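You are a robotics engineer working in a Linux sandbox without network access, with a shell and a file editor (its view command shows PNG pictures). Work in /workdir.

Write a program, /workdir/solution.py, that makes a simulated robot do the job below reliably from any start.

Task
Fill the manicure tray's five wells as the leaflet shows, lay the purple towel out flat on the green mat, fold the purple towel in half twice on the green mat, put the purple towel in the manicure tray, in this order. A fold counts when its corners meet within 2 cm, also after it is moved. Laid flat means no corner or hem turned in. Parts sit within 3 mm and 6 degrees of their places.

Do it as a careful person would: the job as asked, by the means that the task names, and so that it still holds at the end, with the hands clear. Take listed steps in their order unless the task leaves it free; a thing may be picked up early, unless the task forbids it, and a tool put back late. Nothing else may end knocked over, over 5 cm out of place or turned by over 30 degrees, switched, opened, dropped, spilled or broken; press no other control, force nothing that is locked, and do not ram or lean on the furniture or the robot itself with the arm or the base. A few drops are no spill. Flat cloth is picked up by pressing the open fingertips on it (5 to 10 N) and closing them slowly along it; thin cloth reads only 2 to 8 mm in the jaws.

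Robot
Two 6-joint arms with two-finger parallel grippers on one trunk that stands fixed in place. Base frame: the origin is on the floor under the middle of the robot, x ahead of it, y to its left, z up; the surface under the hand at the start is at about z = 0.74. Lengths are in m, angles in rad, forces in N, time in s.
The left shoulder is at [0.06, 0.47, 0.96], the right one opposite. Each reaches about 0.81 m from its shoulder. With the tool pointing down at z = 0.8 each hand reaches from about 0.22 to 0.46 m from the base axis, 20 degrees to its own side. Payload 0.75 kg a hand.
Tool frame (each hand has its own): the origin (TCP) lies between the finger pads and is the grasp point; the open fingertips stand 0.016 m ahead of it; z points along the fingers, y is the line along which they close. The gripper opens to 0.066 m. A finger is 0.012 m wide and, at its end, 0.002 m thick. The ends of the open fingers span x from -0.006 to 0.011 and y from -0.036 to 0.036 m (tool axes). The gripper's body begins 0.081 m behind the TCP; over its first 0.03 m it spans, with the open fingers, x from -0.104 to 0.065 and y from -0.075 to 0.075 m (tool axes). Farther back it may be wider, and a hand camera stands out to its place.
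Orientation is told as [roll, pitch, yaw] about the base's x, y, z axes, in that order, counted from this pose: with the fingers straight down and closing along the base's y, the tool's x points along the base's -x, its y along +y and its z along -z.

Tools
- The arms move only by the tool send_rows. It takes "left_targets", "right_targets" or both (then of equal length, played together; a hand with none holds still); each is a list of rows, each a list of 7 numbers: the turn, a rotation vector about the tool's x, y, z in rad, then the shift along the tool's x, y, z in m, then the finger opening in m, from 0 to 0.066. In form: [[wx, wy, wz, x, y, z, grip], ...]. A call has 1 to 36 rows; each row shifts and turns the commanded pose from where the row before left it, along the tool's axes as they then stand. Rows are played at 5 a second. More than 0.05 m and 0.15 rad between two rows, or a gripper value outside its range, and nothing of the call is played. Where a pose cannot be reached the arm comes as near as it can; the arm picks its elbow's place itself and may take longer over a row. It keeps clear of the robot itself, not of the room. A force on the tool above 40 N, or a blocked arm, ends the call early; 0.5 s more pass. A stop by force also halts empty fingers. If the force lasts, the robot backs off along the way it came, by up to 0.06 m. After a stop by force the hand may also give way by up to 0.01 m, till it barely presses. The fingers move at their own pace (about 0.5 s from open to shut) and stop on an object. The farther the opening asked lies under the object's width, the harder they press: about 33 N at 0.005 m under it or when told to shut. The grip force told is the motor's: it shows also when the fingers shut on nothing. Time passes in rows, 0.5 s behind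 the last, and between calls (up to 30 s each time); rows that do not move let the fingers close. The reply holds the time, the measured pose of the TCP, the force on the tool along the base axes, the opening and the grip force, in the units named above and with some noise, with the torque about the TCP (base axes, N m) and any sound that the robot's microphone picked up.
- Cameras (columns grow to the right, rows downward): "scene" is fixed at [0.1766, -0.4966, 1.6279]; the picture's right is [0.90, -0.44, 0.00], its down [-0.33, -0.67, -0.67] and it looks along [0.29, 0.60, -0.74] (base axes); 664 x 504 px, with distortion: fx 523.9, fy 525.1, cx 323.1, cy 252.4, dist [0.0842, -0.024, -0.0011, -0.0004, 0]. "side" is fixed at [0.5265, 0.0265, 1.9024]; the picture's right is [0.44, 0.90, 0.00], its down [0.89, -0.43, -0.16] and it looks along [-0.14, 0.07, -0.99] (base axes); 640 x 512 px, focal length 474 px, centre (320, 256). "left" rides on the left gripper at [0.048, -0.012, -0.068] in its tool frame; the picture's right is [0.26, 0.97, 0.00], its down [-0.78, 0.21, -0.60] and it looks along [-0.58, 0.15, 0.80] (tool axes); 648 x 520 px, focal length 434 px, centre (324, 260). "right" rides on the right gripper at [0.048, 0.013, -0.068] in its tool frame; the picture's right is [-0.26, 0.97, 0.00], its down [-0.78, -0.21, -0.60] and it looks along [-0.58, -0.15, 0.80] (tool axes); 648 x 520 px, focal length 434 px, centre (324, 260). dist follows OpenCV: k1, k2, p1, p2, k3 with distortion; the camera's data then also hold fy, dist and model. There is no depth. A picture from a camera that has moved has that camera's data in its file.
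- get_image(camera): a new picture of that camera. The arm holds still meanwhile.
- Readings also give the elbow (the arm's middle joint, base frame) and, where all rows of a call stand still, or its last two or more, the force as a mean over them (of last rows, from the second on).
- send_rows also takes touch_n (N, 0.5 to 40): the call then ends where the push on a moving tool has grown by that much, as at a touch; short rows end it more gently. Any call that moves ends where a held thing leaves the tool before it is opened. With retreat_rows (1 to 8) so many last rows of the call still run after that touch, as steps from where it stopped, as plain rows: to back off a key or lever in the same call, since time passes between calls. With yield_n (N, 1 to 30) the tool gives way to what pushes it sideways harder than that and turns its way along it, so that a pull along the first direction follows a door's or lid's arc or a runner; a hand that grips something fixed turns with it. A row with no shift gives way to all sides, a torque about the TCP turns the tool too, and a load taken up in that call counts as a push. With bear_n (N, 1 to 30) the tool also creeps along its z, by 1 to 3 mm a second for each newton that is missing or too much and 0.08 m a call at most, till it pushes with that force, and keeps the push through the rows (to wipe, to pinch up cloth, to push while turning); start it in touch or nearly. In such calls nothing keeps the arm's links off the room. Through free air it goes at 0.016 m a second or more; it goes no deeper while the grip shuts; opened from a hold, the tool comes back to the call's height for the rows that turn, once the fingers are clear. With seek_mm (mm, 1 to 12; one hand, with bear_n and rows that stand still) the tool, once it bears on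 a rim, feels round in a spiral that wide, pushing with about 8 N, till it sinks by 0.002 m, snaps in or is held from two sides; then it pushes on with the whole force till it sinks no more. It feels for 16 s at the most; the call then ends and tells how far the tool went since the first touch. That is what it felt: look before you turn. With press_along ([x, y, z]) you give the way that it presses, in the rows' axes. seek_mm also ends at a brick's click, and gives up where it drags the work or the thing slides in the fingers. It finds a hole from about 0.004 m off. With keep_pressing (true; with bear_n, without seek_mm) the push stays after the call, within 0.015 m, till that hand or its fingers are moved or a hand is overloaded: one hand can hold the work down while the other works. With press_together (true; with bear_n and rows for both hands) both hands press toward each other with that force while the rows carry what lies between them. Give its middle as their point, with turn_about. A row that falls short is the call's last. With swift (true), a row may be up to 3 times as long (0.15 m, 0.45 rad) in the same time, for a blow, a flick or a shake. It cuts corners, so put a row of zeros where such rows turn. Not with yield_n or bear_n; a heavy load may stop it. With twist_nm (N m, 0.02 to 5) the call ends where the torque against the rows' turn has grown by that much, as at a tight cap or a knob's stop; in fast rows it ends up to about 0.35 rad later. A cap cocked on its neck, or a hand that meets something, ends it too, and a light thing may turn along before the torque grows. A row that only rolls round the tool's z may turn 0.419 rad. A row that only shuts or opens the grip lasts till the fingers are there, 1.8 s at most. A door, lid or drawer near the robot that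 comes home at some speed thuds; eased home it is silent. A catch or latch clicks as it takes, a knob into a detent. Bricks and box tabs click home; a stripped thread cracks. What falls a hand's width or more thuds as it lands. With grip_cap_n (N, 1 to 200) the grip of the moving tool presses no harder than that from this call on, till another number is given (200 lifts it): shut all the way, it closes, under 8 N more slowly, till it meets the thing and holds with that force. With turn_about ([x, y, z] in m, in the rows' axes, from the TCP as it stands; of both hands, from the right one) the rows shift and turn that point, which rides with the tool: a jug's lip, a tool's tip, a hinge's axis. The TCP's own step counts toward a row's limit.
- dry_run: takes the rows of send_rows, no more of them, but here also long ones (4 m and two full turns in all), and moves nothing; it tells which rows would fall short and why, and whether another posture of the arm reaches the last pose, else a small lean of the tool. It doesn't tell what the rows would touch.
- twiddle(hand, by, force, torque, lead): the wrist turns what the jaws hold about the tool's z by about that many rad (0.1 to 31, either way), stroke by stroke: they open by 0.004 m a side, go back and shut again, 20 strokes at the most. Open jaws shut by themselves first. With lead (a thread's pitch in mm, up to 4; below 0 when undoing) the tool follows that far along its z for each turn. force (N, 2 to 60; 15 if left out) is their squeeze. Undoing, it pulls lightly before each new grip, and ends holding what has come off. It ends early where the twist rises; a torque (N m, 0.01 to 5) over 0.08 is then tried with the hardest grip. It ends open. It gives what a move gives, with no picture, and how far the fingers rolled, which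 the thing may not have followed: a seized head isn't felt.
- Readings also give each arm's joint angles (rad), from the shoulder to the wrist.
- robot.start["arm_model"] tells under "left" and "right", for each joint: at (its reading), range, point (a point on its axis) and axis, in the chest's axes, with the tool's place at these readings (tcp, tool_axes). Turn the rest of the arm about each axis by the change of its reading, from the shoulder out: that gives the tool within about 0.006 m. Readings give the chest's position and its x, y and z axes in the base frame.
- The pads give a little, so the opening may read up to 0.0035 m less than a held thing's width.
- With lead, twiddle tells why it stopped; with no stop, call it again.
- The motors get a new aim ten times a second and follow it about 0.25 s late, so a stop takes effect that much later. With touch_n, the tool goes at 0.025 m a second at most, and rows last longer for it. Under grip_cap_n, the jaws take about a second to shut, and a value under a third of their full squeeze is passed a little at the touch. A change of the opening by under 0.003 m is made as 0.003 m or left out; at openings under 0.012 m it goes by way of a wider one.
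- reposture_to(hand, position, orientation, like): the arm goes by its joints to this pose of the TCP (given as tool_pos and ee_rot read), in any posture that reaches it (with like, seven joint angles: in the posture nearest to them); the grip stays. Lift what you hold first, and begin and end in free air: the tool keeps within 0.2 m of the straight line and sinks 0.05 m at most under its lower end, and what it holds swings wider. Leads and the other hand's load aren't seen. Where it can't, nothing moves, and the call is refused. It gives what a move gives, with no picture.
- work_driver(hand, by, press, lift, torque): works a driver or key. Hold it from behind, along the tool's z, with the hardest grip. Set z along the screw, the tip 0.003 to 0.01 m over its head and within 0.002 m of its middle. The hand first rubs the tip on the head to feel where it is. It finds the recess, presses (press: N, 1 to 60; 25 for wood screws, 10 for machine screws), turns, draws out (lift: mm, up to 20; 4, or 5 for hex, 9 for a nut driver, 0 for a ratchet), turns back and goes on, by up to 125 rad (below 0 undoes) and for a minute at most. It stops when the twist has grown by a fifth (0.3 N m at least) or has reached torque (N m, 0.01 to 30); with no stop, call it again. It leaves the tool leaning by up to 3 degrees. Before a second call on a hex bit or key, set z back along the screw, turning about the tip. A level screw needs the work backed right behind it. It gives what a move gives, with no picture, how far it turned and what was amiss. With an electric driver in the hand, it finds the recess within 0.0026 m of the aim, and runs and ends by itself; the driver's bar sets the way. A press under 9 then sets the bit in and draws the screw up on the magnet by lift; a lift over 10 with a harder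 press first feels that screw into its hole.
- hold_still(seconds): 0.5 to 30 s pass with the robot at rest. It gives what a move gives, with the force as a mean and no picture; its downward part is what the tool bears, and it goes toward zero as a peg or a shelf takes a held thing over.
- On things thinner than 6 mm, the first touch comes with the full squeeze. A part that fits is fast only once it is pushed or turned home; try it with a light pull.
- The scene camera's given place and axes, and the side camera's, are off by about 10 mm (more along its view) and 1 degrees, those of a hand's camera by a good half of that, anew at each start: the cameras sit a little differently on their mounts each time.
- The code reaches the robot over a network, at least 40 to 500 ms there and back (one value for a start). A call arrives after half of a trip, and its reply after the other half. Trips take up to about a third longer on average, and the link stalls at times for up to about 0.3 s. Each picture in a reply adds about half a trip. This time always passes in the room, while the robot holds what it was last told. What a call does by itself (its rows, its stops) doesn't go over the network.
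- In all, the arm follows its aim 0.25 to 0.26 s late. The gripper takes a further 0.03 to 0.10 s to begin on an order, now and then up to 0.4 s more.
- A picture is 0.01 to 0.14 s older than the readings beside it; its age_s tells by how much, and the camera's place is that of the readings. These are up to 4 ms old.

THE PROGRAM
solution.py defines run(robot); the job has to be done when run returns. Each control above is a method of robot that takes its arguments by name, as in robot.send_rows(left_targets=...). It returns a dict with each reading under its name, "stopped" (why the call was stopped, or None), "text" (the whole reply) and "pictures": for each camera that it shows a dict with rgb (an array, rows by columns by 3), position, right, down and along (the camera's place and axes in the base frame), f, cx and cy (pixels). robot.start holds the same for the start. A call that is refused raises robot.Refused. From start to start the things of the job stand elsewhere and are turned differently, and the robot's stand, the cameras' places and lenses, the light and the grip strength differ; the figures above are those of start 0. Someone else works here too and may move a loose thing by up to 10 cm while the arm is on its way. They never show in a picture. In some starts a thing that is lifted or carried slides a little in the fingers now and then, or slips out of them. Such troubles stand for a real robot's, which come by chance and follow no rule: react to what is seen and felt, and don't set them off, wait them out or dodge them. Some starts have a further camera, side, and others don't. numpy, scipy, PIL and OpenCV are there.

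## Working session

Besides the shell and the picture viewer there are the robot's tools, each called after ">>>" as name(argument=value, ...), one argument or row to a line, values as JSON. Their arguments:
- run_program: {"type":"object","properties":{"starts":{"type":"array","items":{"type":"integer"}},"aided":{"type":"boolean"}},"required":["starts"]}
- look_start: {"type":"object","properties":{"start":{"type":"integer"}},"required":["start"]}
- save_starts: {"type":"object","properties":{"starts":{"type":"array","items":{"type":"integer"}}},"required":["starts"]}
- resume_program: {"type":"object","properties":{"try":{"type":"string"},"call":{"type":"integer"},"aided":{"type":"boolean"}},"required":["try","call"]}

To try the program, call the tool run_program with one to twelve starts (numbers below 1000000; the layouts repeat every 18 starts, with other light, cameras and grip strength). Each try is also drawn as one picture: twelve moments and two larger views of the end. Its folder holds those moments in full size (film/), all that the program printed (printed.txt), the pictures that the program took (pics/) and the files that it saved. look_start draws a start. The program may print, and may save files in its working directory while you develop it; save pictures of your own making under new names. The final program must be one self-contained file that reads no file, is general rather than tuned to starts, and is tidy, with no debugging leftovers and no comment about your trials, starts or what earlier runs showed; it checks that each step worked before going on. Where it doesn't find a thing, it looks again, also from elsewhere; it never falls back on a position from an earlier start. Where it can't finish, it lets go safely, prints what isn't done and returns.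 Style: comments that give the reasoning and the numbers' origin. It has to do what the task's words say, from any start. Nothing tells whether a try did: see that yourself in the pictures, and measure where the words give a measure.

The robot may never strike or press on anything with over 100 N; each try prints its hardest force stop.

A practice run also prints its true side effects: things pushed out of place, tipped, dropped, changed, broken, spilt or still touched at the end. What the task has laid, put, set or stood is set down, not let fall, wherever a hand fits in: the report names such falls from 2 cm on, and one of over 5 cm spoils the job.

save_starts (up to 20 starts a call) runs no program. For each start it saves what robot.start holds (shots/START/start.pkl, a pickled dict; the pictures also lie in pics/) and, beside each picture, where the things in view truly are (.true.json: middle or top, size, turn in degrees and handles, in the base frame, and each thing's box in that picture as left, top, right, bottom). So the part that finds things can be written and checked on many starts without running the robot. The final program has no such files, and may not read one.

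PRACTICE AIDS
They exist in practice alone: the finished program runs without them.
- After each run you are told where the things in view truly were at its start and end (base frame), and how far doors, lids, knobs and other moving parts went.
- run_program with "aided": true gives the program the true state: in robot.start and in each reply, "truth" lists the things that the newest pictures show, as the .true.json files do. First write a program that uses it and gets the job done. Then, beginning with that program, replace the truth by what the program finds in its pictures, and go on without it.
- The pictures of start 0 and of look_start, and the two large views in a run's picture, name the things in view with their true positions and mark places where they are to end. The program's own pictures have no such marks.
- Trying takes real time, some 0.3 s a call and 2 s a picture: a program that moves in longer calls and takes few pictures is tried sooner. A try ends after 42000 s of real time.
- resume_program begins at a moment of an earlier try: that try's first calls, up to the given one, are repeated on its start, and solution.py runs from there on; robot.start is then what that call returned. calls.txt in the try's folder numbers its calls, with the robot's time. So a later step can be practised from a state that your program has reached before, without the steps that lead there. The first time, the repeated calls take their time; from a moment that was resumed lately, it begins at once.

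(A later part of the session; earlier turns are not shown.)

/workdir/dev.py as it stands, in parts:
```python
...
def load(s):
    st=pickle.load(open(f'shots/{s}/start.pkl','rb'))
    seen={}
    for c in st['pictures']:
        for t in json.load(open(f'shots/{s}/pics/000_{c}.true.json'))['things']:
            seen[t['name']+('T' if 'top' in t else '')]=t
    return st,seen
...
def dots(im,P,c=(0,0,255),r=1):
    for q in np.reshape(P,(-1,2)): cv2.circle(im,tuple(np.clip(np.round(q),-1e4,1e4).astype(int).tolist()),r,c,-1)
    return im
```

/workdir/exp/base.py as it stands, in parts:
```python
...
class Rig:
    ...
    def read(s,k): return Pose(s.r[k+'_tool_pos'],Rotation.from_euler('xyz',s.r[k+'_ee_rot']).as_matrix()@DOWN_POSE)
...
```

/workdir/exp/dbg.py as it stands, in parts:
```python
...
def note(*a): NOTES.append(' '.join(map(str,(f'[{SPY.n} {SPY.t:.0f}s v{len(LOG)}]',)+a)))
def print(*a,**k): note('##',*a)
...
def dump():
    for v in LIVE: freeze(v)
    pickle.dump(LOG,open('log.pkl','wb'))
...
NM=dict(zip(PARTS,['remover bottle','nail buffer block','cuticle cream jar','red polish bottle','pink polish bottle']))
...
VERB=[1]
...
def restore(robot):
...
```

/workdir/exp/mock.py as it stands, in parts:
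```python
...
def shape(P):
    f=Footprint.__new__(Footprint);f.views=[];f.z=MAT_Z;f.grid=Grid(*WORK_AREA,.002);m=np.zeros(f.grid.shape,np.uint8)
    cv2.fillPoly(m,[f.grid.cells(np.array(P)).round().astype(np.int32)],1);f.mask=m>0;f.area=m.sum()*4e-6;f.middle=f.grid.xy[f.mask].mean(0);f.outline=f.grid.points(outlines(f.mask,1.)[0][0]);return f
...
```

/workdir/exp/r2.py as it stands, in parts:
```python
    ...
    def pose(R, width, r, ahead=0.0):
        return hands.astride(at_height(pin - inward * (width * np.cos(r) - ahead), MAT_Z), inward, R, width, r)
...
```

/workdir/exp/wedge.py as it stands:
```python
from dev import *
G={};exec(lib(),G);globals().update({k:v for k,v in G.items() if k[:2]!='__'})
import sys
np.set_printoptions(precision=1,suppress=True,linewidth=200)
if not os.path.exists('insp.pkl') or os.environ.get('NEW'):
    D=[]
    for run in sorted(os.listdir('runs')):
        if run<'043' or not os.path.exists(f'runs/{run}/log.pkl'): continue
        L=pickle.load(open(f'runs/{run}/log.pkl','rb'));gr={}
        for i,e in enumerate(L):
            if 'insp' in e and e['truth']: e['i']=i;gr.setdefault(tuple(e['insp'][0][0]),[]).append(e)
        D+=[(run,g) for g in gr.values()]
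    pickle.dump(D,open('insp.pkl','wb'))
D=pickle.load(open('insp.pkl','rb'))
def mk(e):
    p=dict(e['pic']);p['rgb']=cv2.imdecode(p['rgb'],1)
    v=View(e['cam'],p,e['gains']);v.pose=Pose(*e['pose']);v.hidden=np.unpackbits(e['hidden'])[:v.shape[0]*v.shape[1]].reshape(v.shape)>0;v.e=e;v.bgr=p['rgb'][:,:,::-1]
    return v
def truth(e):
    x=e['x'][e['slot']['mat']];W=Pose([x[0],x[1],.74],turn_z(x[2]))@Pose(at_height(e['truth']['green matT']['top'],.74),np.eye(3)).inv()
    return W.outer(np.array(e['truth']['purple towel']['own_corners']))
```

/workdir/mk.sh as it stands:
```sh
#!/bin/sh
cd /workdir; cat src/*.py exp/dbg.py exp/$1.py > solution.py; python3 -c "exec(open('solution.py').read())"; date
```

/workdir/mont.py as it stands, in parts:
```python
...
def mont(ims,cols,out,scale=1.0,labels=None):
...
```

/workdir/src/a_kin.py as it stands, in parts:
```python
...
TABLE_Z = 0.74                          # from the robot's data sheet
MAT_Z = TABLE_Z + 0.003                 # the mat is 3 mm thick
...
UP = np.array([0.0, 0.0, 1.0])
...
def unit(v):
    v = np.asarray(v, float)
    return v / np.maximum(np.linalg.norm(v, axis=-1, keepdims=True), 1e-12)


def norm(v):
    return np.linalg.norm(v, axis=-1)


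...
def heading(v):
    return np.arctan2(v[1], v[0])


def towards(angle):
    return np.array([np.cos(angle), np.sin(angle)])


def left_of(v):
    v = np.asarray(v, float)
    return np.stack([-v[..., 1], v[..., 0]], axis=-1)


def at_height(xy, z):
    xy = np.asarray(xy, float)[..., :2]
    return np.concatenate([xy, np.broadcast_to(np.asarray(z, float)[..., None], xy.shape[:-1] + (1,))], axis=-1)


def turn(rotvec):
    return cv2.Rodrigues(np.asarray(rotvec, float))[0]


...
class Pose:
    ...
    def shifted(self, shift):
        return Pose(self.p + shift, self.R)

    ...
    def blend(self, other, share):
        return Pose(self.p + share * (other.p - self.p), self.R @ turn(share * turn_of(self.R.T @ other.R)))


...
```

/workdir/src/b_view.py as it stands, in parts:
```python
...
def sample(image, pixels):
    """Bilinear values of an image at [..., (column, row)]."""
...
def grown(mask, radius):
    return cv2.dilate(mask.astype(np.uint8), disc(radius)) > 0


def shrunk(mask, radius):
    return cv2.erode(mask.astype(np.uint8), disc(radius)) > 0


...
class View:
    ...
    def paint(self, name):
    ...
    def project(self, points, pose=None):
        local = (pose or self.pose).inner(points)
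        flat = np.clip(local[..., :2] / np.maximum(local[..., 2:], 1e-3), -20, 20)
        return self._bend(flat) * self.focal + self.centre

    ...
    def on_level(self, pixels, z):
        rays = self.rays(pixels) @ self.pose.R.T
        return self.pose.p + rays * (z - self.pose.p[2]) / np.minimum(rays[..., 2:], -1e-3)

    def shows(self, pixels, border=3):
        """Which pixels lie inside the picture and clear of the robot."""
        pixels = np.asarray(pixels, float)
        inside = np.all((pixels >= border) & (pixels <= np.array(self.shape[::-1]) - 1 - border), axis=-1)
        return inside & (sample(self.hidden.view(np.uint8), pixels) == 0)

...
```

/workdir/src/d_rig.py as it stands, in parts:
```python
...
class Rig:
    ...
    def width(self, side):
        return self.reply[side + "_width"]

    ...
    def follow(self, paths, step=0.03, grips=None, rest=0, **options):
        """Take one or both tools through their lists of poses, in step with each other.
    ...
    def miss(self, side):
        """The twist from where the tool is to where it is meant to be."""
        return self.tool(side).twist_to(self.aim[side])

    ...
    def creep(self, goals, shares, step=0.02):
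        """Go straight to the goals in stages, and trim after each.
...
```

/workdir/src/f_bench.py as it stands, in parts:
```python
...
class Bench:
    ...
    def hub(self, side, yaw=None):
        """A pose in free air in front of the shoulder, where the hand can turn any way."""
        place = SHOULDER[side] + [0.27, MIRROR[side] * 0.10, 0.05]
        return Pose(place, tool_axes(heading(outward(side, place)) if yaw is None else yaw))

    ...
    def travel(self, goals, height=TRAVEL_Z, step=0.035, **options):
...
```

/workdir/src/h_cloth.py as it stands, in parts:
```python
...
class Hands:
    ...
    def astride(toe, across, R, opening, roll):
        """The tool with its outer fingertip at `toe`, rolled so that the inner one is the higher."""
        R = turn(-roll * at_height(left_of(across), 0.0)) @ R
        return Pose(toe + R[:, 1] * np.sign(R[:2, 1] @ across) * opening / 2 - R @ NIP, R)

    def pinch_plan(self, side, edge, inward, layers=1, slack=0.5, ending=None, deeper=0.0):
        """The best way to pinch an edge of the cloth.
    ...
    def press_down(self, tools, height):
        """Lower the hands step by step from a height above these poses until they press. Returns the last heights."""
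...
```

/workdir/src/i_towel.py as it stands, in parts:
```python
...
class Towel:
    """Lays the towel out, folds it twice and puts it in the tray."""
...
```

View /workdir/v/m.png

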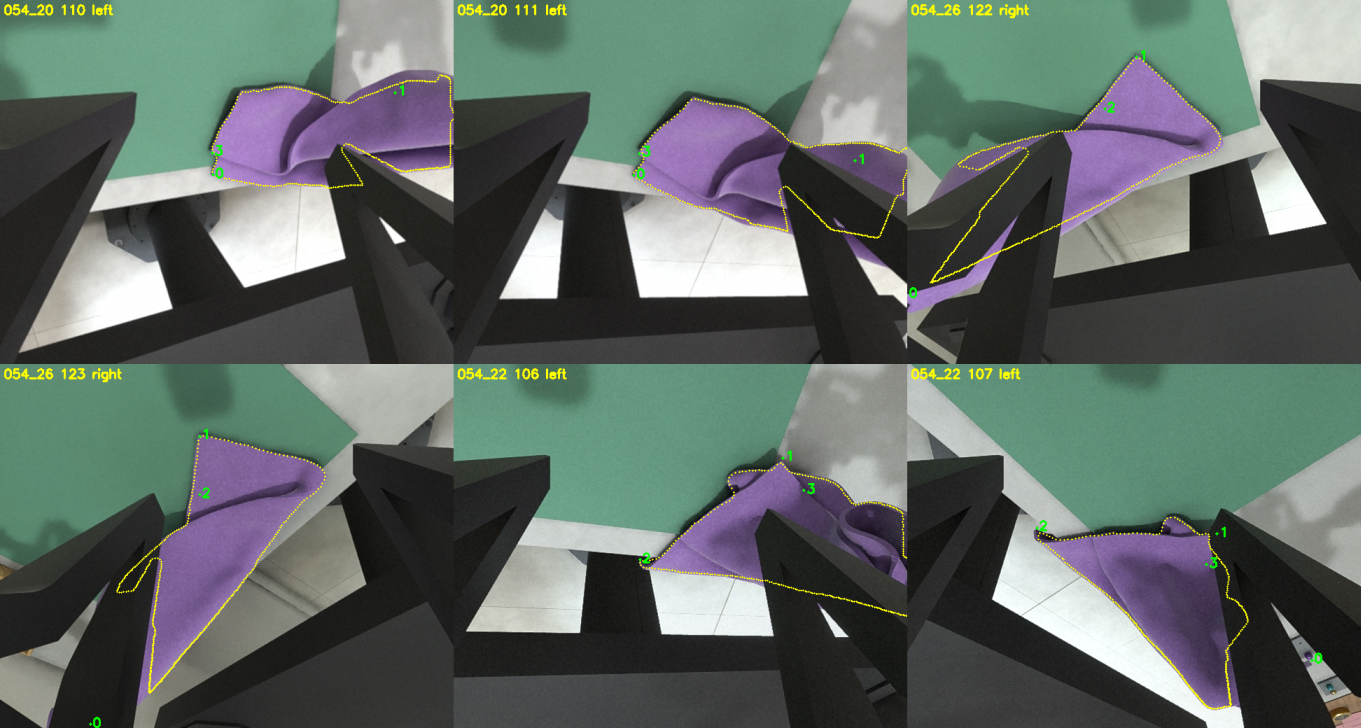

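```bash
cd /workdir && sed -n 1,130p src/b_view.py | grep -v "^$" | sed -n 1,125p
```

```text
# ======================================================================================
# Pictures
# ======================================================================================
# Hue (middle, half width; degrees) and saturation range of each paint after white balance,
# measured in pictures of the things.
PAINTS = {
    "green": (152, 32, 0.19, 0.60),
    "purple": (268, 24, 0.18, 0.80),
    "wood": (35, 14, 0.27, 0.69),
    "orange": (36, 12, 0.62, 1.00),
    "mint": (135, 45, 0.045, 0.16),
    "blue": (209, 14, 0.36, 1.00),
    "red": (355, 11, 0.52, 1.00),
    "pink": (338, 16, 0.19, 0.52),
}
def sample(image, pixels):
    """Bilinear values of an image at [..., (column, row)]."""
    pixels = np.asarray(pixels, float)
    where = [pixels[..., 1].ravel(), pixels[..., 0].ravel()]
    planes = [image] if image.ndim == 2 else np.moveaxis(image, 2, 0)
    values = [ndimage.map_coordinates(plane, where, output=float, order=1, mode="nearest") for plane in planes]
    return np.stack(values, -1).reshape(pixels.shape[:-1] + image.shape[2:])
def disc(radius):
    return cv2.getStructuringElement(cv2.MORPH_ELLIPSE, (2 * radius + 1, 2 * radius + 1))
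def grown(mask, radius):
    return cv2.dilate(mask.astype(np.uint8), disc(radius)) > 0
def shrunk(mask, radius):
    return cv2.erode(mask.astype(np.uint8), disc(radius)) > 0
def blobs(mask, least=1):
    """The connected patches of a mask, largest first."""
    _, labels, stats, _ = cv2.connectedComponentsWithStats(mask.astype(np.uint8))
    areas = stats[1:, cv2.CC_STAT_AREA]
    return [labels == i + 1 for i in np.argsort(-areas)[:16] if areas[i] >= least]
def outlines(mask, smooth=2.0):
    """Each outer contour of a mask as smoothed points with their outward normals."""
    found = []
    for contour in cv2.findContours(mask.astype(np.uint8), cv2.RETR_EXTERNAL, cv2.CHAIN_APPROX_NONE)[0]:
        if len(contour) >= 12:
            points = ndimage.gaussian_filter1d(contour[:, 0].astype(float), smooth, axis=0, mode="wrap")
            found.append((points, left_of(unit(np.roll(points, -1, 0) - np.roll(points, 1, 0)))))
    return found
def white_gains(rgb, guess):
    """Channel gains that make the grey table and walls neutral; `guess` if too little of them shows."""
    pixels = rgb[::4, ::4].reshape(-1, 3).astype(np.float32) + 0.5
    shares = pixels / pixels.mean(1, keepdims=True)
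    # A lamp tints along the red-blue axis only, which rules out the mat and the towel.
    usable = (pixels.min(1) > 70) & (pixels.max(1) < 250) & (np.abs(shares[:, 1] - 1) < 0.06)
    gains = np.array([0.95, 0.99, 1.07], np.float32)
    for spread in (0.22, 0.12):
        grey = usable & (np.ptp(shares * gains, axis=1) < spread)
        if grey.mean() < 0.06:
            return gains if guess is None else guess
        gains = 1 / np.median(shares[grey], axis=0)
    return gains
class View:
    """One picture, its colours, and the best known pose of the camera that took it."""
    def __init__(self, camera, picture, gains=None):
        self.camera = camera
        axes = np.array([picture["right"], picture["down"], picture["along"]], float).T
        self.told = Pose(picture["position"], Rotation.from_matrix(axes).as_matrix())
        self.pose = self.told
        self.f = float(picture["f"])
        self.focal = np.array([self.f, picture.get("fy", self.f)])
        self.centre = np.array([picture["cx"], picture["cy"]]) - 0.5   # indices count pixel middles
        self.dist = np.array(picture.get("dist", np.zeros(5)), float)
        raw = np.asarray(picture["rgb"], np.uint8)
        self.shape = raw.shape[:2]
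        self.gains = white_gains(raw, gains)
        self.rgb = cv2.GaussianBlur(raw.astype(np.float32), (0, 0), 0.7) * (self.gains / 255).astype(np.float32)
        self.hidden = np.zeros(self.shape, bool)   # where the robot itself is in the way
        self.joints = None                         # of the arm that carries the camera
        self.tray = None                           # its frame; it hides the feet of parts in the wells
        self.paints = {}                           # the masks worked out so far
        self.marks = {}                            # rays along the landmarks' outlines
    @property
    def sat(self):
        return cv2.cvtColor(self.rgb, cv2.COLOR_RGB2HSV)[..., 1]
    @property
    def value(self):
        return cv2.cvtColor(self.rgb, cv2.COLOR_RGB2HSV)[..., 2]
    def paint(self, name):
        if name not in self.paints:
            middle, spread, low, high = PAINTS[name]
            hue, sat, value = cv2.split(cv2.cvtColor(self.rgb, cv2.COLOR_RGB2HSV))
            # The hue of nearly black pixels is noise, hence the bound on the chroma.
            self.paints[name] = ((np.abs(np.abs(hue - middle) - 180) > 180 - spread) & (sat > low) & (sat <= high)
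                                 & (sat * value > min(0.045, 0.4 * low)))
            if high < 0.2:   # strong light bleaches a pale paint
                self.paints[name] |= self.rgb[..., 1] > 0.98 * self.gains[1]
        return self.paints[name]
    def pixel_size(self, point):
        return norm(point - self.pose.p) / self.f
    def _bend(self, xy):
        k1, k2, p1, p2, k3 = self.dist
        x, y = xy[..., 0], xy[..., 1]
        r2 = np.minimum(x * x + y * y, 2.0)
        gain = 1 + r2 * (k1 + r2 * (k2 + r2 * k3))
        return np.stack([x * gain + 2 * p1 * x * y + p2 * (r2 + 2 * x * x),
                         y * gain + p1 * (r2 + 2 * y * y) + 2 * p2 * x * y], axis=-1)
    def project(self, points, pose=None):
        local = (pose or self.pose).inner(points)
        flat = np.clip(local[..., :2] / np.maximum(local[..., 2:], 1e-3), -20, 20)
        return self._bend(flat) * self.focal + self.centre
```

```bash
cd /workdir && cat > exp/w2.py <<'EOF'
P=dict(LO=.004,G0=.012,BACK=.8,RAY=28,GAP=3,B0=6,B1=16,BLUR=9,S=1.0,TH=.2,SEP=4,A=24,MIX=.5)
P.update(eval('dict(%s)'%os.environ.get('P','')))
def wedge_map(view, patch, z):
    pixels = view.project(at_height(patch, z))
    image = np.log(sample(view.rgb, pixels) + 0.02).astype(np.float32)
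    valid = grown(sample(view.paint('purple').view(np.uint8), pixels)>.5,4) & shrunk(view.shows(pixels),4)
    size=image.shape[1::-1]
    ends=[]
    k=np.zeros(2*P['RAY']+1);m=P['RAY'];k[m+P['GAP']:]=1/(m+1-P['GAP']);k[m-P['B1']:m-P['B0']]=-P['BACK']/(P['B1']-P['B0'])
    for quarter in (0, 90):
        best=np.zeros(image.shape[:2],np.float32)
        for angle in quarter+np.arange(-P['A'],P['A']+1,6):
            M=cv2.getRotationMatrix2D((size[0]/2,size[1]/2),float(angle),1)
            im=cv2.blur(cv2.warpAffine(image,M,size,borderMode=cv2.BORDER_REPLICATE),(P['BLUR'],1))
            g=ndimage.gaussian_filter1d(im,P['S'],axis=0,order=1)-ndimage.gaussian_filter1d(im,3,axis=0,order=1)
            g=np.maximum(ndimage.maximum_filter1d(np.abs(g).max(axis=2),3,axis=0)-P['LO'],0)
            r=ndimage.correlate1d(g/(g+P['G0']),k,axis=1).astype(np.float32)
            best=np.maximum(best,cv2.warpAffine(r,M,size,flags=cv2.WARP_INVERSE_MAP|cv2.INTER_LINEAR))
        ends.append(best)
    return np.minimum(*ends)*valid,image
def detect(views,c,w,z):
    a=towards(heading(w)-.85);s=np.arange(-.04,.06,.0005);ax=np.array([a,left_of(a)])
    patch=c+s[:,None,None]*a+s[None,:,None]*left_of(a)
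    maps=[wedge_map(v,patch,z) for v in views]
    zs=np.arange(MAT_Z+.001,z+.022,.0015);vol=np.array([at_height(patch[20:-20:2,20:-20:2],h) for h in zs])
    S=[]
    for v,(m,_) in zip(views,maps):
        q=v.pose.p+(vol-v.pose.p)*((z-v.pose.p[2])/(vol[...,2:]-v.pose.p[2]))
        q=((q[...,:2]-c)@ax.T+.04)/.0005
        S.append(ndimage.map_coordinates(ndimage.gaussian_filter(m,1.),np.moveaxis(q,-1,0),order=1))
    S=np.sort(S,axis=0);S=P['MIX']*S[0]+(1-P['MIX'])*S[1]
    out=[]
    while len(out)<6:
        i=np.unravel_index(S.argmax(),S.shape)
        if S[i]<.08: break
        out.append((vol[i],S[i]))
        for v in views:
            r=unit(vol[i]-v.pose.p);d=vol-vol[i];S=S*np.where(norm(d-(d@r)[...,None]*r)<P['SEP']/1000,.6,1)
        S[norm(vol-vol[i])<.005]=0
    return out,maps,ax
if not os.environ.get('N'):
  R=[]
  for n,(run,g) in enumerate(D):
    (c,w),z=g[0]['insp'];C=truth(g[-1]);C=C[norm(C[:,:2]-c)<.2] if z<.756 else C;C=C[np.argsort(C[:,2])]
    out=detect([mk(e) for e in g],c,w,z)[0];R.append((n,run,z,c,C,out))
  pickle.dump(R,open('w2.pkl','wb'))
else:
  ims=[];lab=[]
  for n in map(int,os.environ['N'].split()):
    run,g=D[n];(c,w),z=g[0]['insp'];C=truth(g[-1]);V=[mk(e) for e in g];out,maps,ax=detect(V,c,w,z)
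    print(n,[round(float(o[1]),2) for o in out])
    for v,(m,im) in zip(V,maps):
        im=(np.clip(np.exp(im)[...,::-1],0,1)**.7*255).astype(np.uint8).copy();mm=cv2.applyColorMap((np.clip(m*1.6,0,1)*255).astype(np.uint8),cv2.COLORMAP_JET)
        f=lambda C:(((v.on_level(v.project(C),z)[:,:2]-c)@ax.T+.04)/.0005)[:,::-1]
        for x in (im,mm):
            dots(x,f(C),(0,255,0),1)
            O=[o[0] for o in out if o[1]>P['TH']]
            if O: dots(x,f(np.array(O)),(255,255,255),1)
        ims+=[cv2.resize(x[30:170,30:170],None,fx=1.8,fy=1.8) for x in(im,mm)];lab+=[f'{n}','']
  mont(ims,6,'v/m.png',1,lab)
EOF
cat > exp/w3.py <<'EOF'
import pickle,os,numpy as np
from scipy.spatial.distance import cdist
R=pickle.load(open('w2.pkl','rb'));TH=float(os.environ.get('TH',.2))
L=[]
for n,run,z,c,C,out in R:
    if z<.756: continue
    O=np.array([o[0] for o in out if o[1]>TH]).reshape(-1,3);sp=lambda X:cdist(X[:,:2],X[:,:2]).max()*1000 if len(X) else 0
    L.append((sp(C),'%d%s t%d(%d) m%d n%d'%(n,'T' if c[1]>.3 else '',sp(C),sp(C[1:]),sp(O),len(O))))
L=[l for _,l in sorted(L)]
for i in range(0,len(L),6): print(' | '.join(L[i:i+6]))
EOF
time (cat exp/wedge.py exp/w2.py | NEW=1 python3 -); python3 - < exp/w3.py
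```

```text
44T t11(11) m11 n6 | 14T t13(13) m0 n0 | 13 t13(13) m16 n6 | 73 t15(15) m20 n6 | 4T t15(14) m17 n6 | 66 t16(16) m19 n6
23 t16(16) m19 n6 | 43 t16(16) m21 n6 | 18 t17(13) m19 n6 | 42 t17(17) m47 n6 | 17 t17(17) m22 n6 | 7 t17(17) m23 n6
9T t17(15) m0 n0 | 92 t18(17) m20 n6 | 61 t18(18) m23 n6 | 12 t18(18) m19 n6 | 8 t18(16) m18 n6 | 102 t19(19) m23 n6
24T t19(14) m50 n6 | 32 t19(19) m20 n6 | 19T t19(9) m14 n6 | 3 t19(19) m25 n6 | 52 t20(20) m21 n6 | 62 t20(20) m25 n6
22 t20(20) m24 n6 | 63T t21(21) m22 n6 | 37 t22(22) m26 n6 | 74 t24(18) m28 n6 | 2 t24(24) m25 n6 | 75T t24(15) m26 n6
79 t25(25) m26 n6 | 78 t26(26) m27 n6 | 67 t27(17) m23 n6 | 68T t27(20) m26 n6 | 49 t28(27) m29 n6 | 51 t29(29) m32 n6
87 t29(29) m32 n6 | 80T t30(28) m29 n6 | 97 t31(31) m27 n6 | 53 t32(32) m34 n6 | 88 t32(32) m38 n6 | 98 t32(32) m35 n6
107 t33(33) m35 n6 | 89T t33(30) m16 n6 | 27 t36(36) m49 n6 | 56 t36(36) m72 n6 | 99T t37(36) m36 n6 | 83 t41(41) m42 n6
108 t42(42) m42 n6 | 47 t44(44) m44 n6 | 29T t47(47) m0 n0 | 109T t48(47) m47 n6 | 57 t50(50) m43 n6 | 28 t50(50) m53 n6
58T t57(39) m24 n6 | 104T t135(133) m11 n6 | 34T t142(20) m28 n6 | 103 t143(143) m16 n6 | 93 t156(156) m18 n6 | 33 t176(17) m21 n6
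50 t177(17) m20 n6 | 38 t178(171) m18 n6 | 39T t190(21) m0 n0 | 48 t223(223) m0 n0 | 94T t266(256) m21 n6 | 84 t274(274) m14 n6
real	0m56.342s
user	0m54.135s
sys	0m2.314s
```

```bash
cd /workdir && cat > exp/w4.py <<'EOF'
import pickle,os,numpy as np
from scipy.spatial.distance import cdist
np.set_printoptions(precision=2,suppress=True,linewidth=200)
R=pickle.load(open('w2.pkl','rb'));T=[[],[],[],[]];F=[];E=[];FL=[]
for n,run,z,c,C,out in R:
    if z<.756 or not out or cdist(C[:,:2],C[:,:2]).max()>.045: continue
    O=np.array([o[0] for o in out]);s=np.array([o[1] for o in out])
    # common offset
    best=max(((O[i]-C[j]) for i in range(3) for j in range(4) if np.linalg.norm(O[i]-C[j])<.011),key=lambda d:(s*np.exp(-(cdist(O-d,C).min(1)/.004)**2)).sum(),default=np.zeros(3))
    d=cdist(O-best,C)
    for j in range(4):
        k=np.flatnonzero(d[:,j]<.0055);T[j].append(s[k[0]] if len(k) else 0)
        if len(k) and d[k[0],j]>0 and s[k[0]]>.25: E.append((O[k[0]]-best-C[j])*1000)
    far=cdist((O-best)[:,:2],C[:,:2]).min(1)>.006;F.append(s[far].max() if far.any() else 0);FL.append(n)
for j in range(4): print('layer',j,np.percentile(T[j],[5,15,25,50,75]))
print('false',np.percentile(F,[50,75,90,95,100]),[FL[i] for i in np.argsort(F)[-5:]],'err',np.mean(E,0),np.std(E,0))
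print('weak top',[FL[i] for i in np.argsort(np.minimum(T[3],T[2]))[:6]])
for TH in (.2,.25,.3,.35):
    e=[]
    for n,run,z,c,C,out in R:
        O=np.array([o[0] for o in out if o[1]>TH]).reshape(-1,3);sp=lambda X:cdist(X[:,:2],X[:,:2]).max()*1000 if len(X) else 0
        if n in FL: e.append(sp(O)-sp(C))
    print(TH,np.percentile(e,[0,5,15,50,85,95,100]).round(1))
EOF
python3 - < exp/w4.py; cat exp/wedge.py exp/w2.py | N="73 42 89 67 7" P="TH=.27" python3 -
```

```text
layer 0 [0.   0.   0.   0.   0.58]
layer 1 [0.   0.46 0.58 0.7  0.79]
layer 2 [0.   0.   0.09 0.66 0.79]
layer 3 [0.   0.08 0.48 0.63 0.68]
false [0.   0.41 0.48 0.5  0.54] [89, 27, 8, 49, 32] err [ 0.13  0.14 -0.3 ] [1.5  1.66 2.57]
weak top [2, 4, 12, 9, 27, 24]
0.2 [-17.5  -9.3  -0.8   1.9   5.1  22.5  35.6]
0.25 [-19.2 -15.2  -1.3   1.8   5.    9.6  35.6]
0.3 [-19.2 -15.2  -1.3   1.8   5.    9.6  35.6]
0.35 [-19.2 -15.2  -3.7   1.8   5.    9.6  35.6]
73 [0.78, 0.62, 0.58, 0.56, 0.39, 0.34]
42 [0.78, 0.69, 0.65, 0.53, 0.48, 0.46]
89 [0.7, 0.65, 0.58, 0.55, 0.49, 0.46]
67 [0.84, 0.7, 0.6, 0.59, 0.42, 0.38]
7 [0.85, 0.68, 0.57, 0.54, 0.5, 0.48]
```

View /workdir/v/m.png

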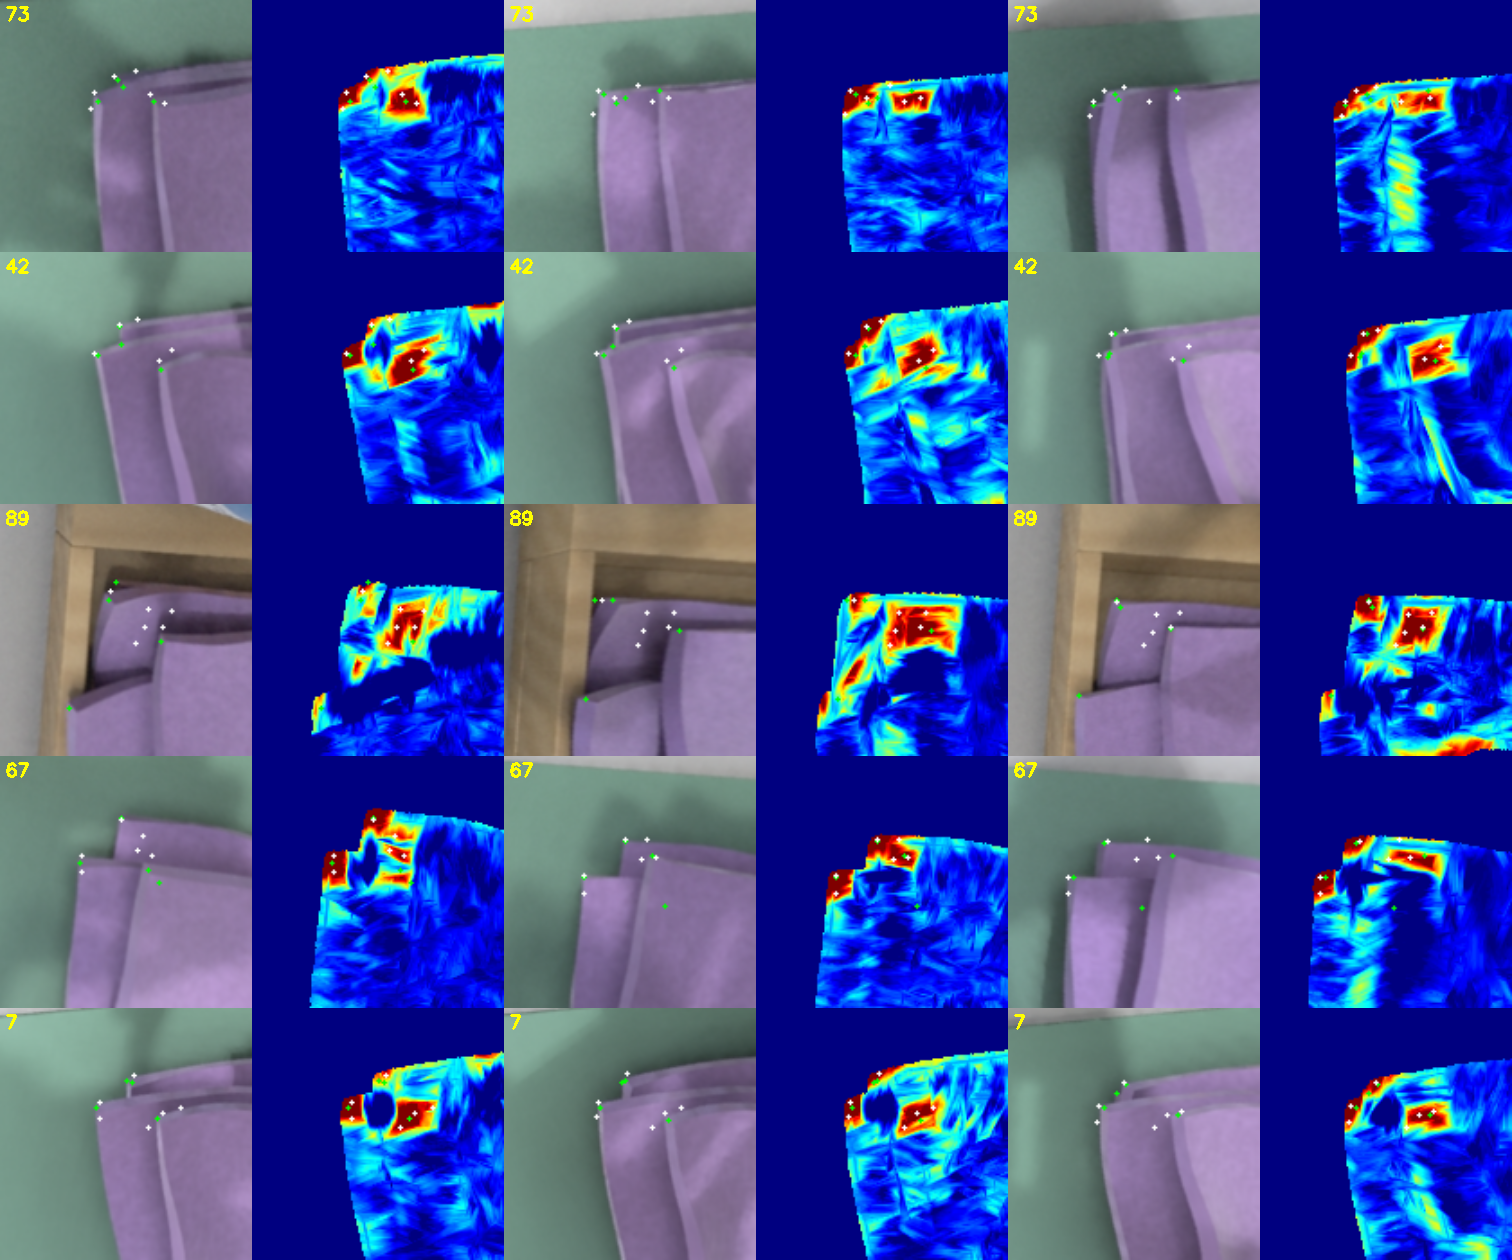

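```bash
cd /workdir && python3 - <<'EOF'
s=open('exp/w2.py').read()
a=s.index("            g=ndimage.gaussian_filter1d(im,P['S']");b=s.index("            r=ndimage.correlate1d")
s=s[:a]+"""            g=np.abs(ndimage.gaussian_filter1d(im,P['S'],axis=0,order=1)).max(axis=2)
            g=np.maximum(ndimage.white_tophat(g,size=(P['TOP'],1))-P['LO'],0)*(g>P['NM']*ndimage.maximum_filter1d(g,3,axis=0))
            g=ndimage.maximum_filter1d(g,P['DIL'],axis=0)
"""+s[b:]
s=s.replace("P=dict(","P=dict(TOP=9,NM=.99,DIL=3,",1).replace("LO=.004,G0=.012","LO=.003,G0=.008").replace("s=np.arange(-.04,.06,.0005)","s=np.arange(-.04,.07,.0005)").replace("patch[20:-20:2,20:-20:2]","patch[4:-30:2,4:-30:2]")
s=s.replace("S[norm(vol-vol[i])<.005]=0","S[norm((vol-vol[i])*[1,1,.8])<.005]=0").replace("P['SEP']/1000,.6,1)","P['SEP']/1000,.75,1)").replace("SEP=4","SEP=2.5")
open('exp/w2.py','w').write(s)
EOF
cat exp/wedge.py exp/w2.py | python3 -; python3 - < exp/w4.py; cat exp/wedge.py exp/w2.py | N="73 42 89 7" P="TH=.25" python3 -
```

```text
layer 0 [0.   0.   0.   0.   0.49]
layer 1 [0.   0.45 0.56 0.67 0.74]
layer 2 [0.   0.52 0.59 0.66 0.73]
layer 3 [0.   0.52 0.59 0.63 0.66]
false [0.12 0.45 0.48 0.5  0.54] [97, 92, 7, 17, 56] err [-0.12  0.06  0.14] [1.11 1.03 2.25]
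weak top [9, 14, 24, 47, 88, 79]
0.2 [-7.3 -3.9 -0.6  2.   6.9 23.8 52.1]
0.25 [-17.5  -6.3  -0.9   1.6   6.8  15.3  52.1]
0.3 [-17.5  -7.2  -1.2   1.2   6.7  11.7  52.1]
0.35 [-19.2 -10.4  -1.2   1.2   6.7  11.7  52.1]
73 [0.73, 0.66, 0.57, 0.51, 0.44, 0.44]
42 [0.72, 0.65, 0.58, 0.51, 0.51, 0.48]
89 [0.77, 0.66, 0.63, 0.59, 0.54, 0.53]
7 [0.77, 0.76, 0.57, 0.51, 0.45, 0.45]
```

View /workdir/v/m.png

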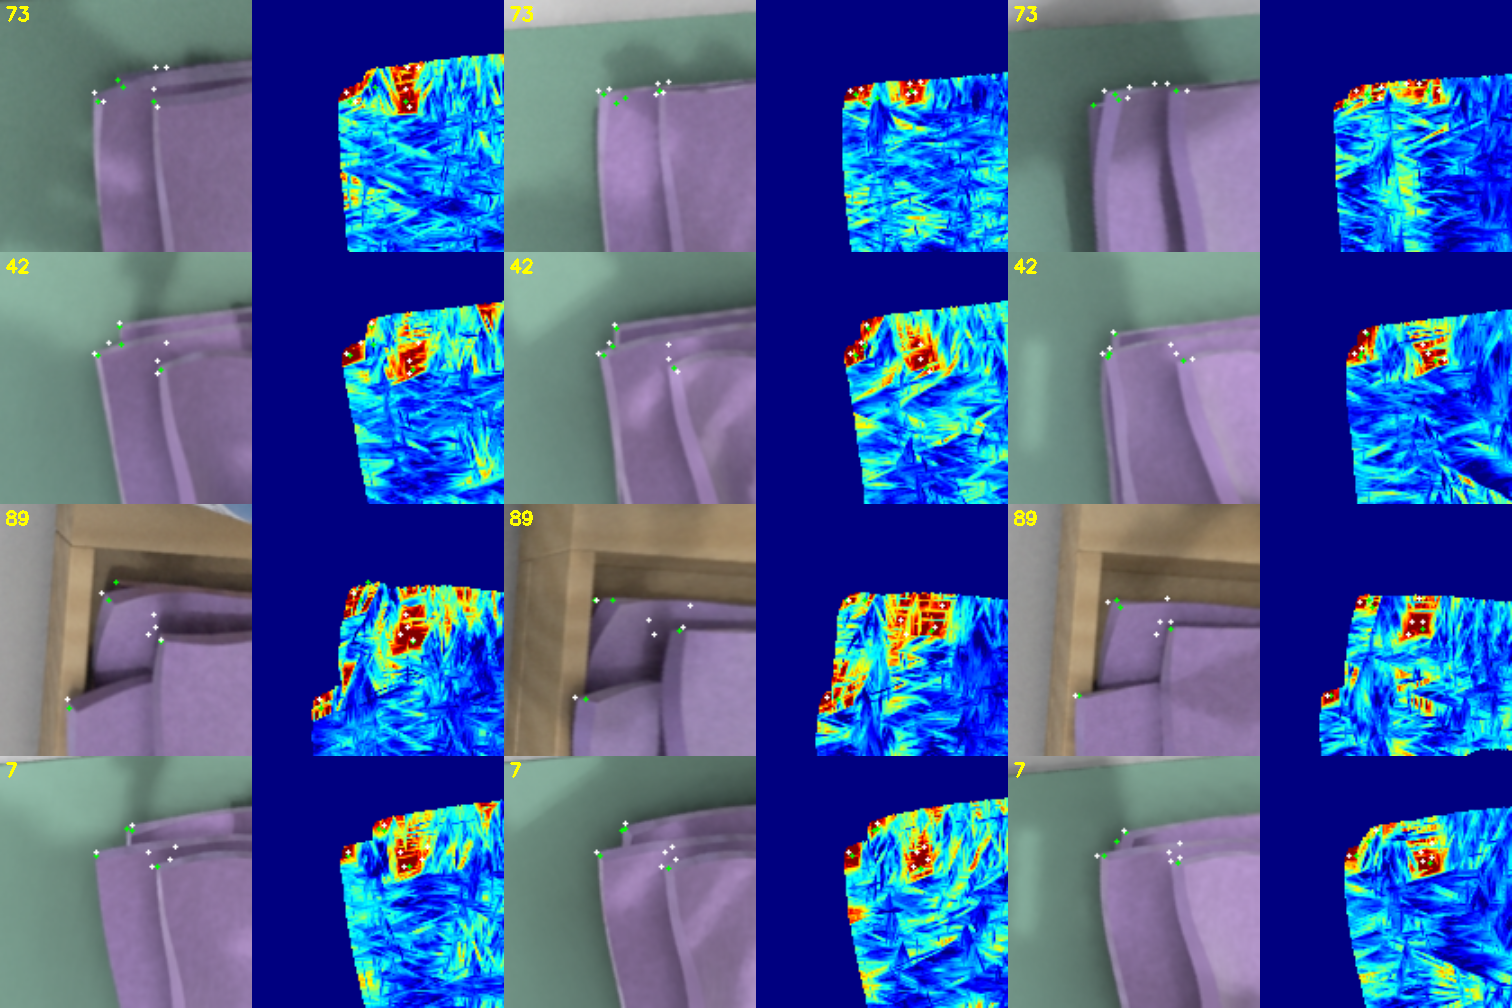

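```bash
cd /workdir && python3 - <<'EOF'
s=open('exp/w2.py').read()
s=s.replace("r=ndimage.correlate1d(g/(g+P['G0']),k,axis=1).astype(np.float32)","""g=g/(g+P['G0'])
            f=np.array([np.roll(g,-d,axis=1) for d in P['F']]);b=np.array([np.roll(g,d,axis=1) for d in P['B']])
            r=(P['MM']*f.min(0)+(1-P['MM'])*f.mean(0)-P['BACK']*b.min(0)).astype(np.float32)""")
s=s.replace("P=dict(","P=dict(F=(3,10,17,24),B=(7,13),MM=1,",1)
open('exp/w2.py','w').write(s)
s=open('exp/w4.py').read()
s=s.replace("(.2,.25,.3,.35)","(.25,.35,.45)").replace("if z<.756 or not out or","if z<.756 or n in(9,14,24,29,39) or")
open('exp/w4.py','w').write(s)
EOF
sed -i 's/^    out=detect(\[mk/    if z>.756: out=detect([mk/' exp/w2.py
for p in "" "F=(2,8,14,20),BLUR=7" "LO=.0045,MIX=.3"; do echo $p; cat exp/wedge.py exp/w2.py | P="$p" python3 -; python3 - < exp/w4.py; done
```

```text
layer 0 [0.   0.   0.   0.   0.15]
layer 1 [0.   0.   0.21 0.48 0.56]
layer 2 [0.2  0.29 0.35 0.46 0.54]
layer 3 [0.21 0.28 0.31 0.39 0.45]
false [0.   0.12 0.17 0.2  0.22] [13, 12, 89, 17, 49] err [ 0.09  0.15 -0.13] [0.95 1.04 2.33]
weak top [47, 44, 53, 80, 27, 62]
0.25 [-27.2 -11.1  -3.8  -0.3   1.2   1.8   2.1]
0.35 [-37.3 -26.5 -19.2  -0.6   1.    1.4   1.9]
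0.45 [-42.  -35.5 -29.8 -17.1   0.6   1.3   1.7]
F=(2,8,14,20),BLUR=7
layer 0 [0.   0.   0.   0.   0.15]
layer 1 [0.   0.15 0.36 0.55 0.59]
layer 2 [0.21 0.31 0.39 0.5  0.58]
layer 3 [0.23 0.3  0.32 0.38 0.47]
false [0.   0.14 0.17 0.2  0.22] [56, 7, 17, 27, 89] err [-0.06  0.12 -0.02] [0.9  0.82 2.17]
weak top [47, 88, 63, 44, 27, 8]
0.25 [-11.3  -9.3  -3.8  -0.2   1.1   2.    3.6]
0.35 [-32.9 -16.8 -11.3  -1.3   0.6   1.2   1.7]
0.45 [-44.3 -32.9 -24.6  -5.8   0.5   1.1   1.7]
LO=.0045,MIX=.3
layer 0 [0.   0.   0.   0.   0.15]
layer 1 [0.   0.   0.2  0.52 0.6 ]
layer 2 [0.17 0.29 0.38 0.49 0.58]
layer 3 [0.15 0.3  0.36 0.42 0.49]
false [0.   0.14 0.21 0.27 0.4 ] [49, 12, 13, 17, 89] err [ 0.25  0.13 -0.19] [1.01 0.95 2.01]
weak top [32, 47, 88, 63, 53, 80]
0.25 [-11.7  -9.2  -3.9   0.    1.8   4.9  10. ]
0.35 [-27.2 -18.9  -9.9  -0.8   1.    1.5   2.7]
0.45 [-37.3 -32.8 -24.7  -3.7   0.6   1.    1.7]
```

```bash
cd /workdir && for p in "F=(1,6,11,16),BLUR=5" "F=(2,8,14,20),BLUR=7,A=36"  "F=(2,7,12,17),BLUR=7,BACK=1,B=(6,10),A=30,MIX=.4"; do echo $p; cat exp/wedge.py exp/w2.py | P="$p" python3 -; python3 - < exp/w4.py | head -7 | tail -6; done; TH=.23 python3 - < exp/w3.py
```

```text
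F=(1,6,11,16),BLUR=5
layer 1 [0.13 0.27 0.44 0.55 0.61]
layer 2 [0.2  0.31 0.39 0.5  0.58]
layer 3 [0.22 0.27 0.3  0.38 0.47]
false [0.12 0.15 0.17 0.19 0.21] [27, 108, 13, 17, 7] err [ 0.04  0.12 -0.01] [0.77 0.94 2.13]
weak top [27, 47, 88, 44, 98, 4]
0.25 [-11.7 -10.2  -3.1  -0.1   0.9   1.4   2. ]
F=(2,8,14,20),BLUR=7,A=36
layer 1 [0.   0.24 0.41 0.56 0.59]
layer 2 [0.29 0.38 0.42 0.52 0.6 ]
layer 3 [0.23 0.31 0.35 0.42 0.48]
false [0.13 0.16 0.21 0.22 0.25] [13, 27, 56, 53, 47] err [-0.12 -0.03 -0.01] [1.   0.85 1.95]
weak top [47, 63, 44, 8, 4, 23]
0.25 [-10.7  -9.1  -2.8   0.    1.3   2.    3.6]
F=(2,7,12,17),BLUR=7,BACK=1,B=(6,10),A=30,MIX=.4
layer 1 [0.05 0.34 0.45 0.57 0.64]
layer 2 [0.26 0.39 0.46 0.53 0.63]
layer 3 [0.22 0.33 0.35 0.44 0.5 ]
false [0.   0.16 0.2  0.22 0.28] [51, 3, 27, 47, 56] err [ 0.1   0.12 -0.1 ] [0.98 0.96 1.99]
weak top [47, 52, 44, 74, 88, 4]
0.25 [-9.3 -8.1 -2.5 -0.   1.3  1.9 47.2]
44T t11(11) m8 n2 | 14T t13(13) m0 n0 | 13 t13(13) m13 n4 | 73 t15(15) m15 n2 | 4T t15(14) m17 n3 | 66 t16(16) m15 n3
23 t16(16) m15 n3 | 43 t16(16) m16 n4 | 18 t17(13) m13 n4 | 42 t17(17) m18 n5 | 17 t17(17) m17 n5 | 7 t17(17) m17 n2
9T t17(15) m0 n0 | 92 t18(17) m16 n2 | 61 t18(18) m21 n4 | 12 t18(18) m18 n4 | 8 t18(16) m16 n3 | 102 t19(19) m23 n4
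24T t19(14) m10 n3 | 32 t19(19) m20 n3 | 19T t19(9) m10 n4 | 3 t19(19) m18 n3 | 52 t20(20) m20 n3 | 62 t20(20) m19 n5
22 t20(20) m19 n3 | 63T t21(21) m20 n3 | 37 t22(22) m22 n4 | 74 t24(18) m25 n4 | 2 t24(24) m25 n5 | 75T t24(15) m16 n3
79 t25(25) m26 n3 | 78 t26(26) m26 n5 | 67 t27(17) m17 n3 | 68T t27(20) m19 n3 | 49 t28(27) m29 n5 | 51 t29(29) m31 n5
87 t29(29) m31 n4 | 80T t30(28) m28 n4 | 97 t31(31) m32 n4 | 53 t32(32) m33 n4 | 88 t32(32) m32 n4 | 98 t32(32) m32 n3
107 t33(33) m34 n6 | 89T t33(30) m34 n6 | 27 t36(36) m35 n4 | 56 t36(36) m84 n6 | 99T t37(36) m35 n3 | 83 t41(41) m41 n5
108 t42(42) m42 n6 | 47 t44(44) m46 n3 | 29T t47(47) m0 n0 | 109T t48(47) m46 n3 | 57 t50(50) m47 n5 | 28 t50(50) m50 n4
58T t57(39) m0 n1 | 104T t135(133) m5 n2 | 34T t142(20) m21 n5 | 103 t143(143) m15 n3 | 93 t156(156) m12 n2 | 33 t176(17) m16 n3
50 t177(17) m19 n3 | 38 t178(171) m14 n3 | 39T t190(21) m0 n0 | 48 t223(223) m0 n0 | 94T t266(256) m0 n1 | 84 t274(274) m2 n2
```

```bash
cd /workdir && cat > exp/e14.py <<'EOF'
@spied
def run(robot):
    VERB.clear()
    b,tag,ex=restore(robot);t=Towel(b);h=t.hands;rig=b.rig;k='left'
    def say(tag): note(tag,'w%.1f f%.0f'%(rig.width(k)*1000,rig.reply[k+'_finger_force']),'F',rig.reply[k+'_contact_force'],'M',rig.reply[k+'_torque'],'miss',rig.miss(k)*1000)
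    def go(edge,inw,single,stages):
        plan=h.pinch_plan(k,np.array(edge),unit(inw),2,.01);R=turn(.004/plan.opening*at_height(left_of(plan.across),0.))@plan.wide.R;o=plan.opening;pin=edge+unit(inw)*.035
        T=[h.astride(at_height(pin-plan.across*w*o,MAT_Z+rise),plan.across,R,w*o,roll) for w,rise,roll in stages]
        b.travel({k:T[0].shifted(UP*.09),'right':b.hub('right')},TABLE_Z+.16,grips={k:o});rig.creep({k:T[0].shifted(UP*.03)},[.5,1.]);z=h.press_down({k:T[0]},.03)[k];say('down')
        try:
            for s in np.linspace(0,1,7)[1:] if single else [1.]:
                rig.follow({k:[T[0].blend(T[1],s).shifted(UP*z)]},.0021,grips={k:o*(1-s/2)},grip_cap_n=200);say('%.2f'%s)
        except Setback: say('stopped')
        rig.follow({k:[rig.aim[k].shifted(UP*.05)]},.01)
    NEW=((1,0,.122),(.5,0,.22));OLD=((1,0,.089),(.5,.0012,.111))
    for e in ([.40,.33],[.36,.25]):
        go(e,[.1,-1],0,NEW)
    go([.40,.33],[.1,-1],1,NEW)
    go([.40,.33],[.1,-1],0,OLD)
    go([.40,.33],[.1,-1],1,OLD)
    go([.463,.114],[-.1,-1],0,NEW)
SPYPICS=[]
EOF
./mk.sh e14
```

```text
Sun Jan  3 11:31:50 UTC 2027
```

>>> resume_program(
  try="054_start22",
  call=317,
  aided=true,
)

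```text
start 22: the program ran to its end; ended at 657 s after 81 calls; force stops 3, the hardest at 50 N; side effects: man towel is still touched; picture: runs/059_start22/film.png
truly, at the start (base frame, m): manicure tray middle [0.643, 0.521, 0.751], turned 1.0 degrees; red polish bottle middle [0.382, 0.398, 0.775], turned -11.0 degrees; remover bottle middle [0.32, 0.488, 0.789], turned 163.0 degrees; cuticle cream jar middle [0.37, 0.597, 0.76], turned -46.0 degrees; pink polish bottle middle [0.311, -0.007, 0.775], turned -2.0 degrees; nail buffer block middle [0.411, -0.158, 0.785], turned 40.0 degrees; purple towel middle [0.596, -0.218, 0.762], its own corners [[0.514, -0.136, 0.743], [0.57, -0.274, 0.743], [0.688, -0.318, 0.743], [0.594, -0.163, 0.791]], 25% lying open; green mat top [0.511, 0.12, 0.743], turned 90.0 degrees; manicure tray top [0.612, 0.521, 0.746], turned 91.0 degrees
truly, at the end (base frame, m): manicure tray middle [0.641, 0.521, 0.751], turned 0.0 degrees; red polish bottle middle [0.744, 0.465, 0.783], turned -92.0 degrees; remover bottle middle [0.743, 0.622, 0.797], turned -90.0 degrees; cuticle cream jar middle [0.744, 0.519, 0.768], turned 164.0 degrees; pink polish bottle middle [0.744, 0.418, 0.783], turned -87.0 degrees; nail buffer block middle [0.744, 0.571, 0.793], turned 90.0 degrees; purple towel middle [0.419, 0.003, 0.758], its own corners [[0.519, -0.029, 0.751], [0.495, -0.005, 0.746], [0.262, -0.023, 0.682], [0.499, -0.111, 0.746]], 34% lying open; green mat top [0.511, 0.12, 0.743], turned 90.0 degrees; manicure tray top [0.609, 0.521, 0.746], turned 90.0 degrees; purple round bead middle [0.456, -0.54, 0.753], turned -90.0 degrees; white round bead middle [0.506, -0.49, 0.753], turned -90.0 degrees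; black round bead middle [0.506, -0.54, 0.753], turned -90.0 degrees; manicure tray leaflet middle [0.826, 0.094, 0.873], turned -93.0 degrees; gold flat bead middle [0.556, -0.49, 0.75], turned -90.0 degrees; red round bead middle [0.556, -0.54, 0.753], turned -90.0 degrees; charm pin middle [0.526, -0.64, 0.813], turned -90.0 degrees
[81 656s v2] end real 642 cpu 2 MB 128
```

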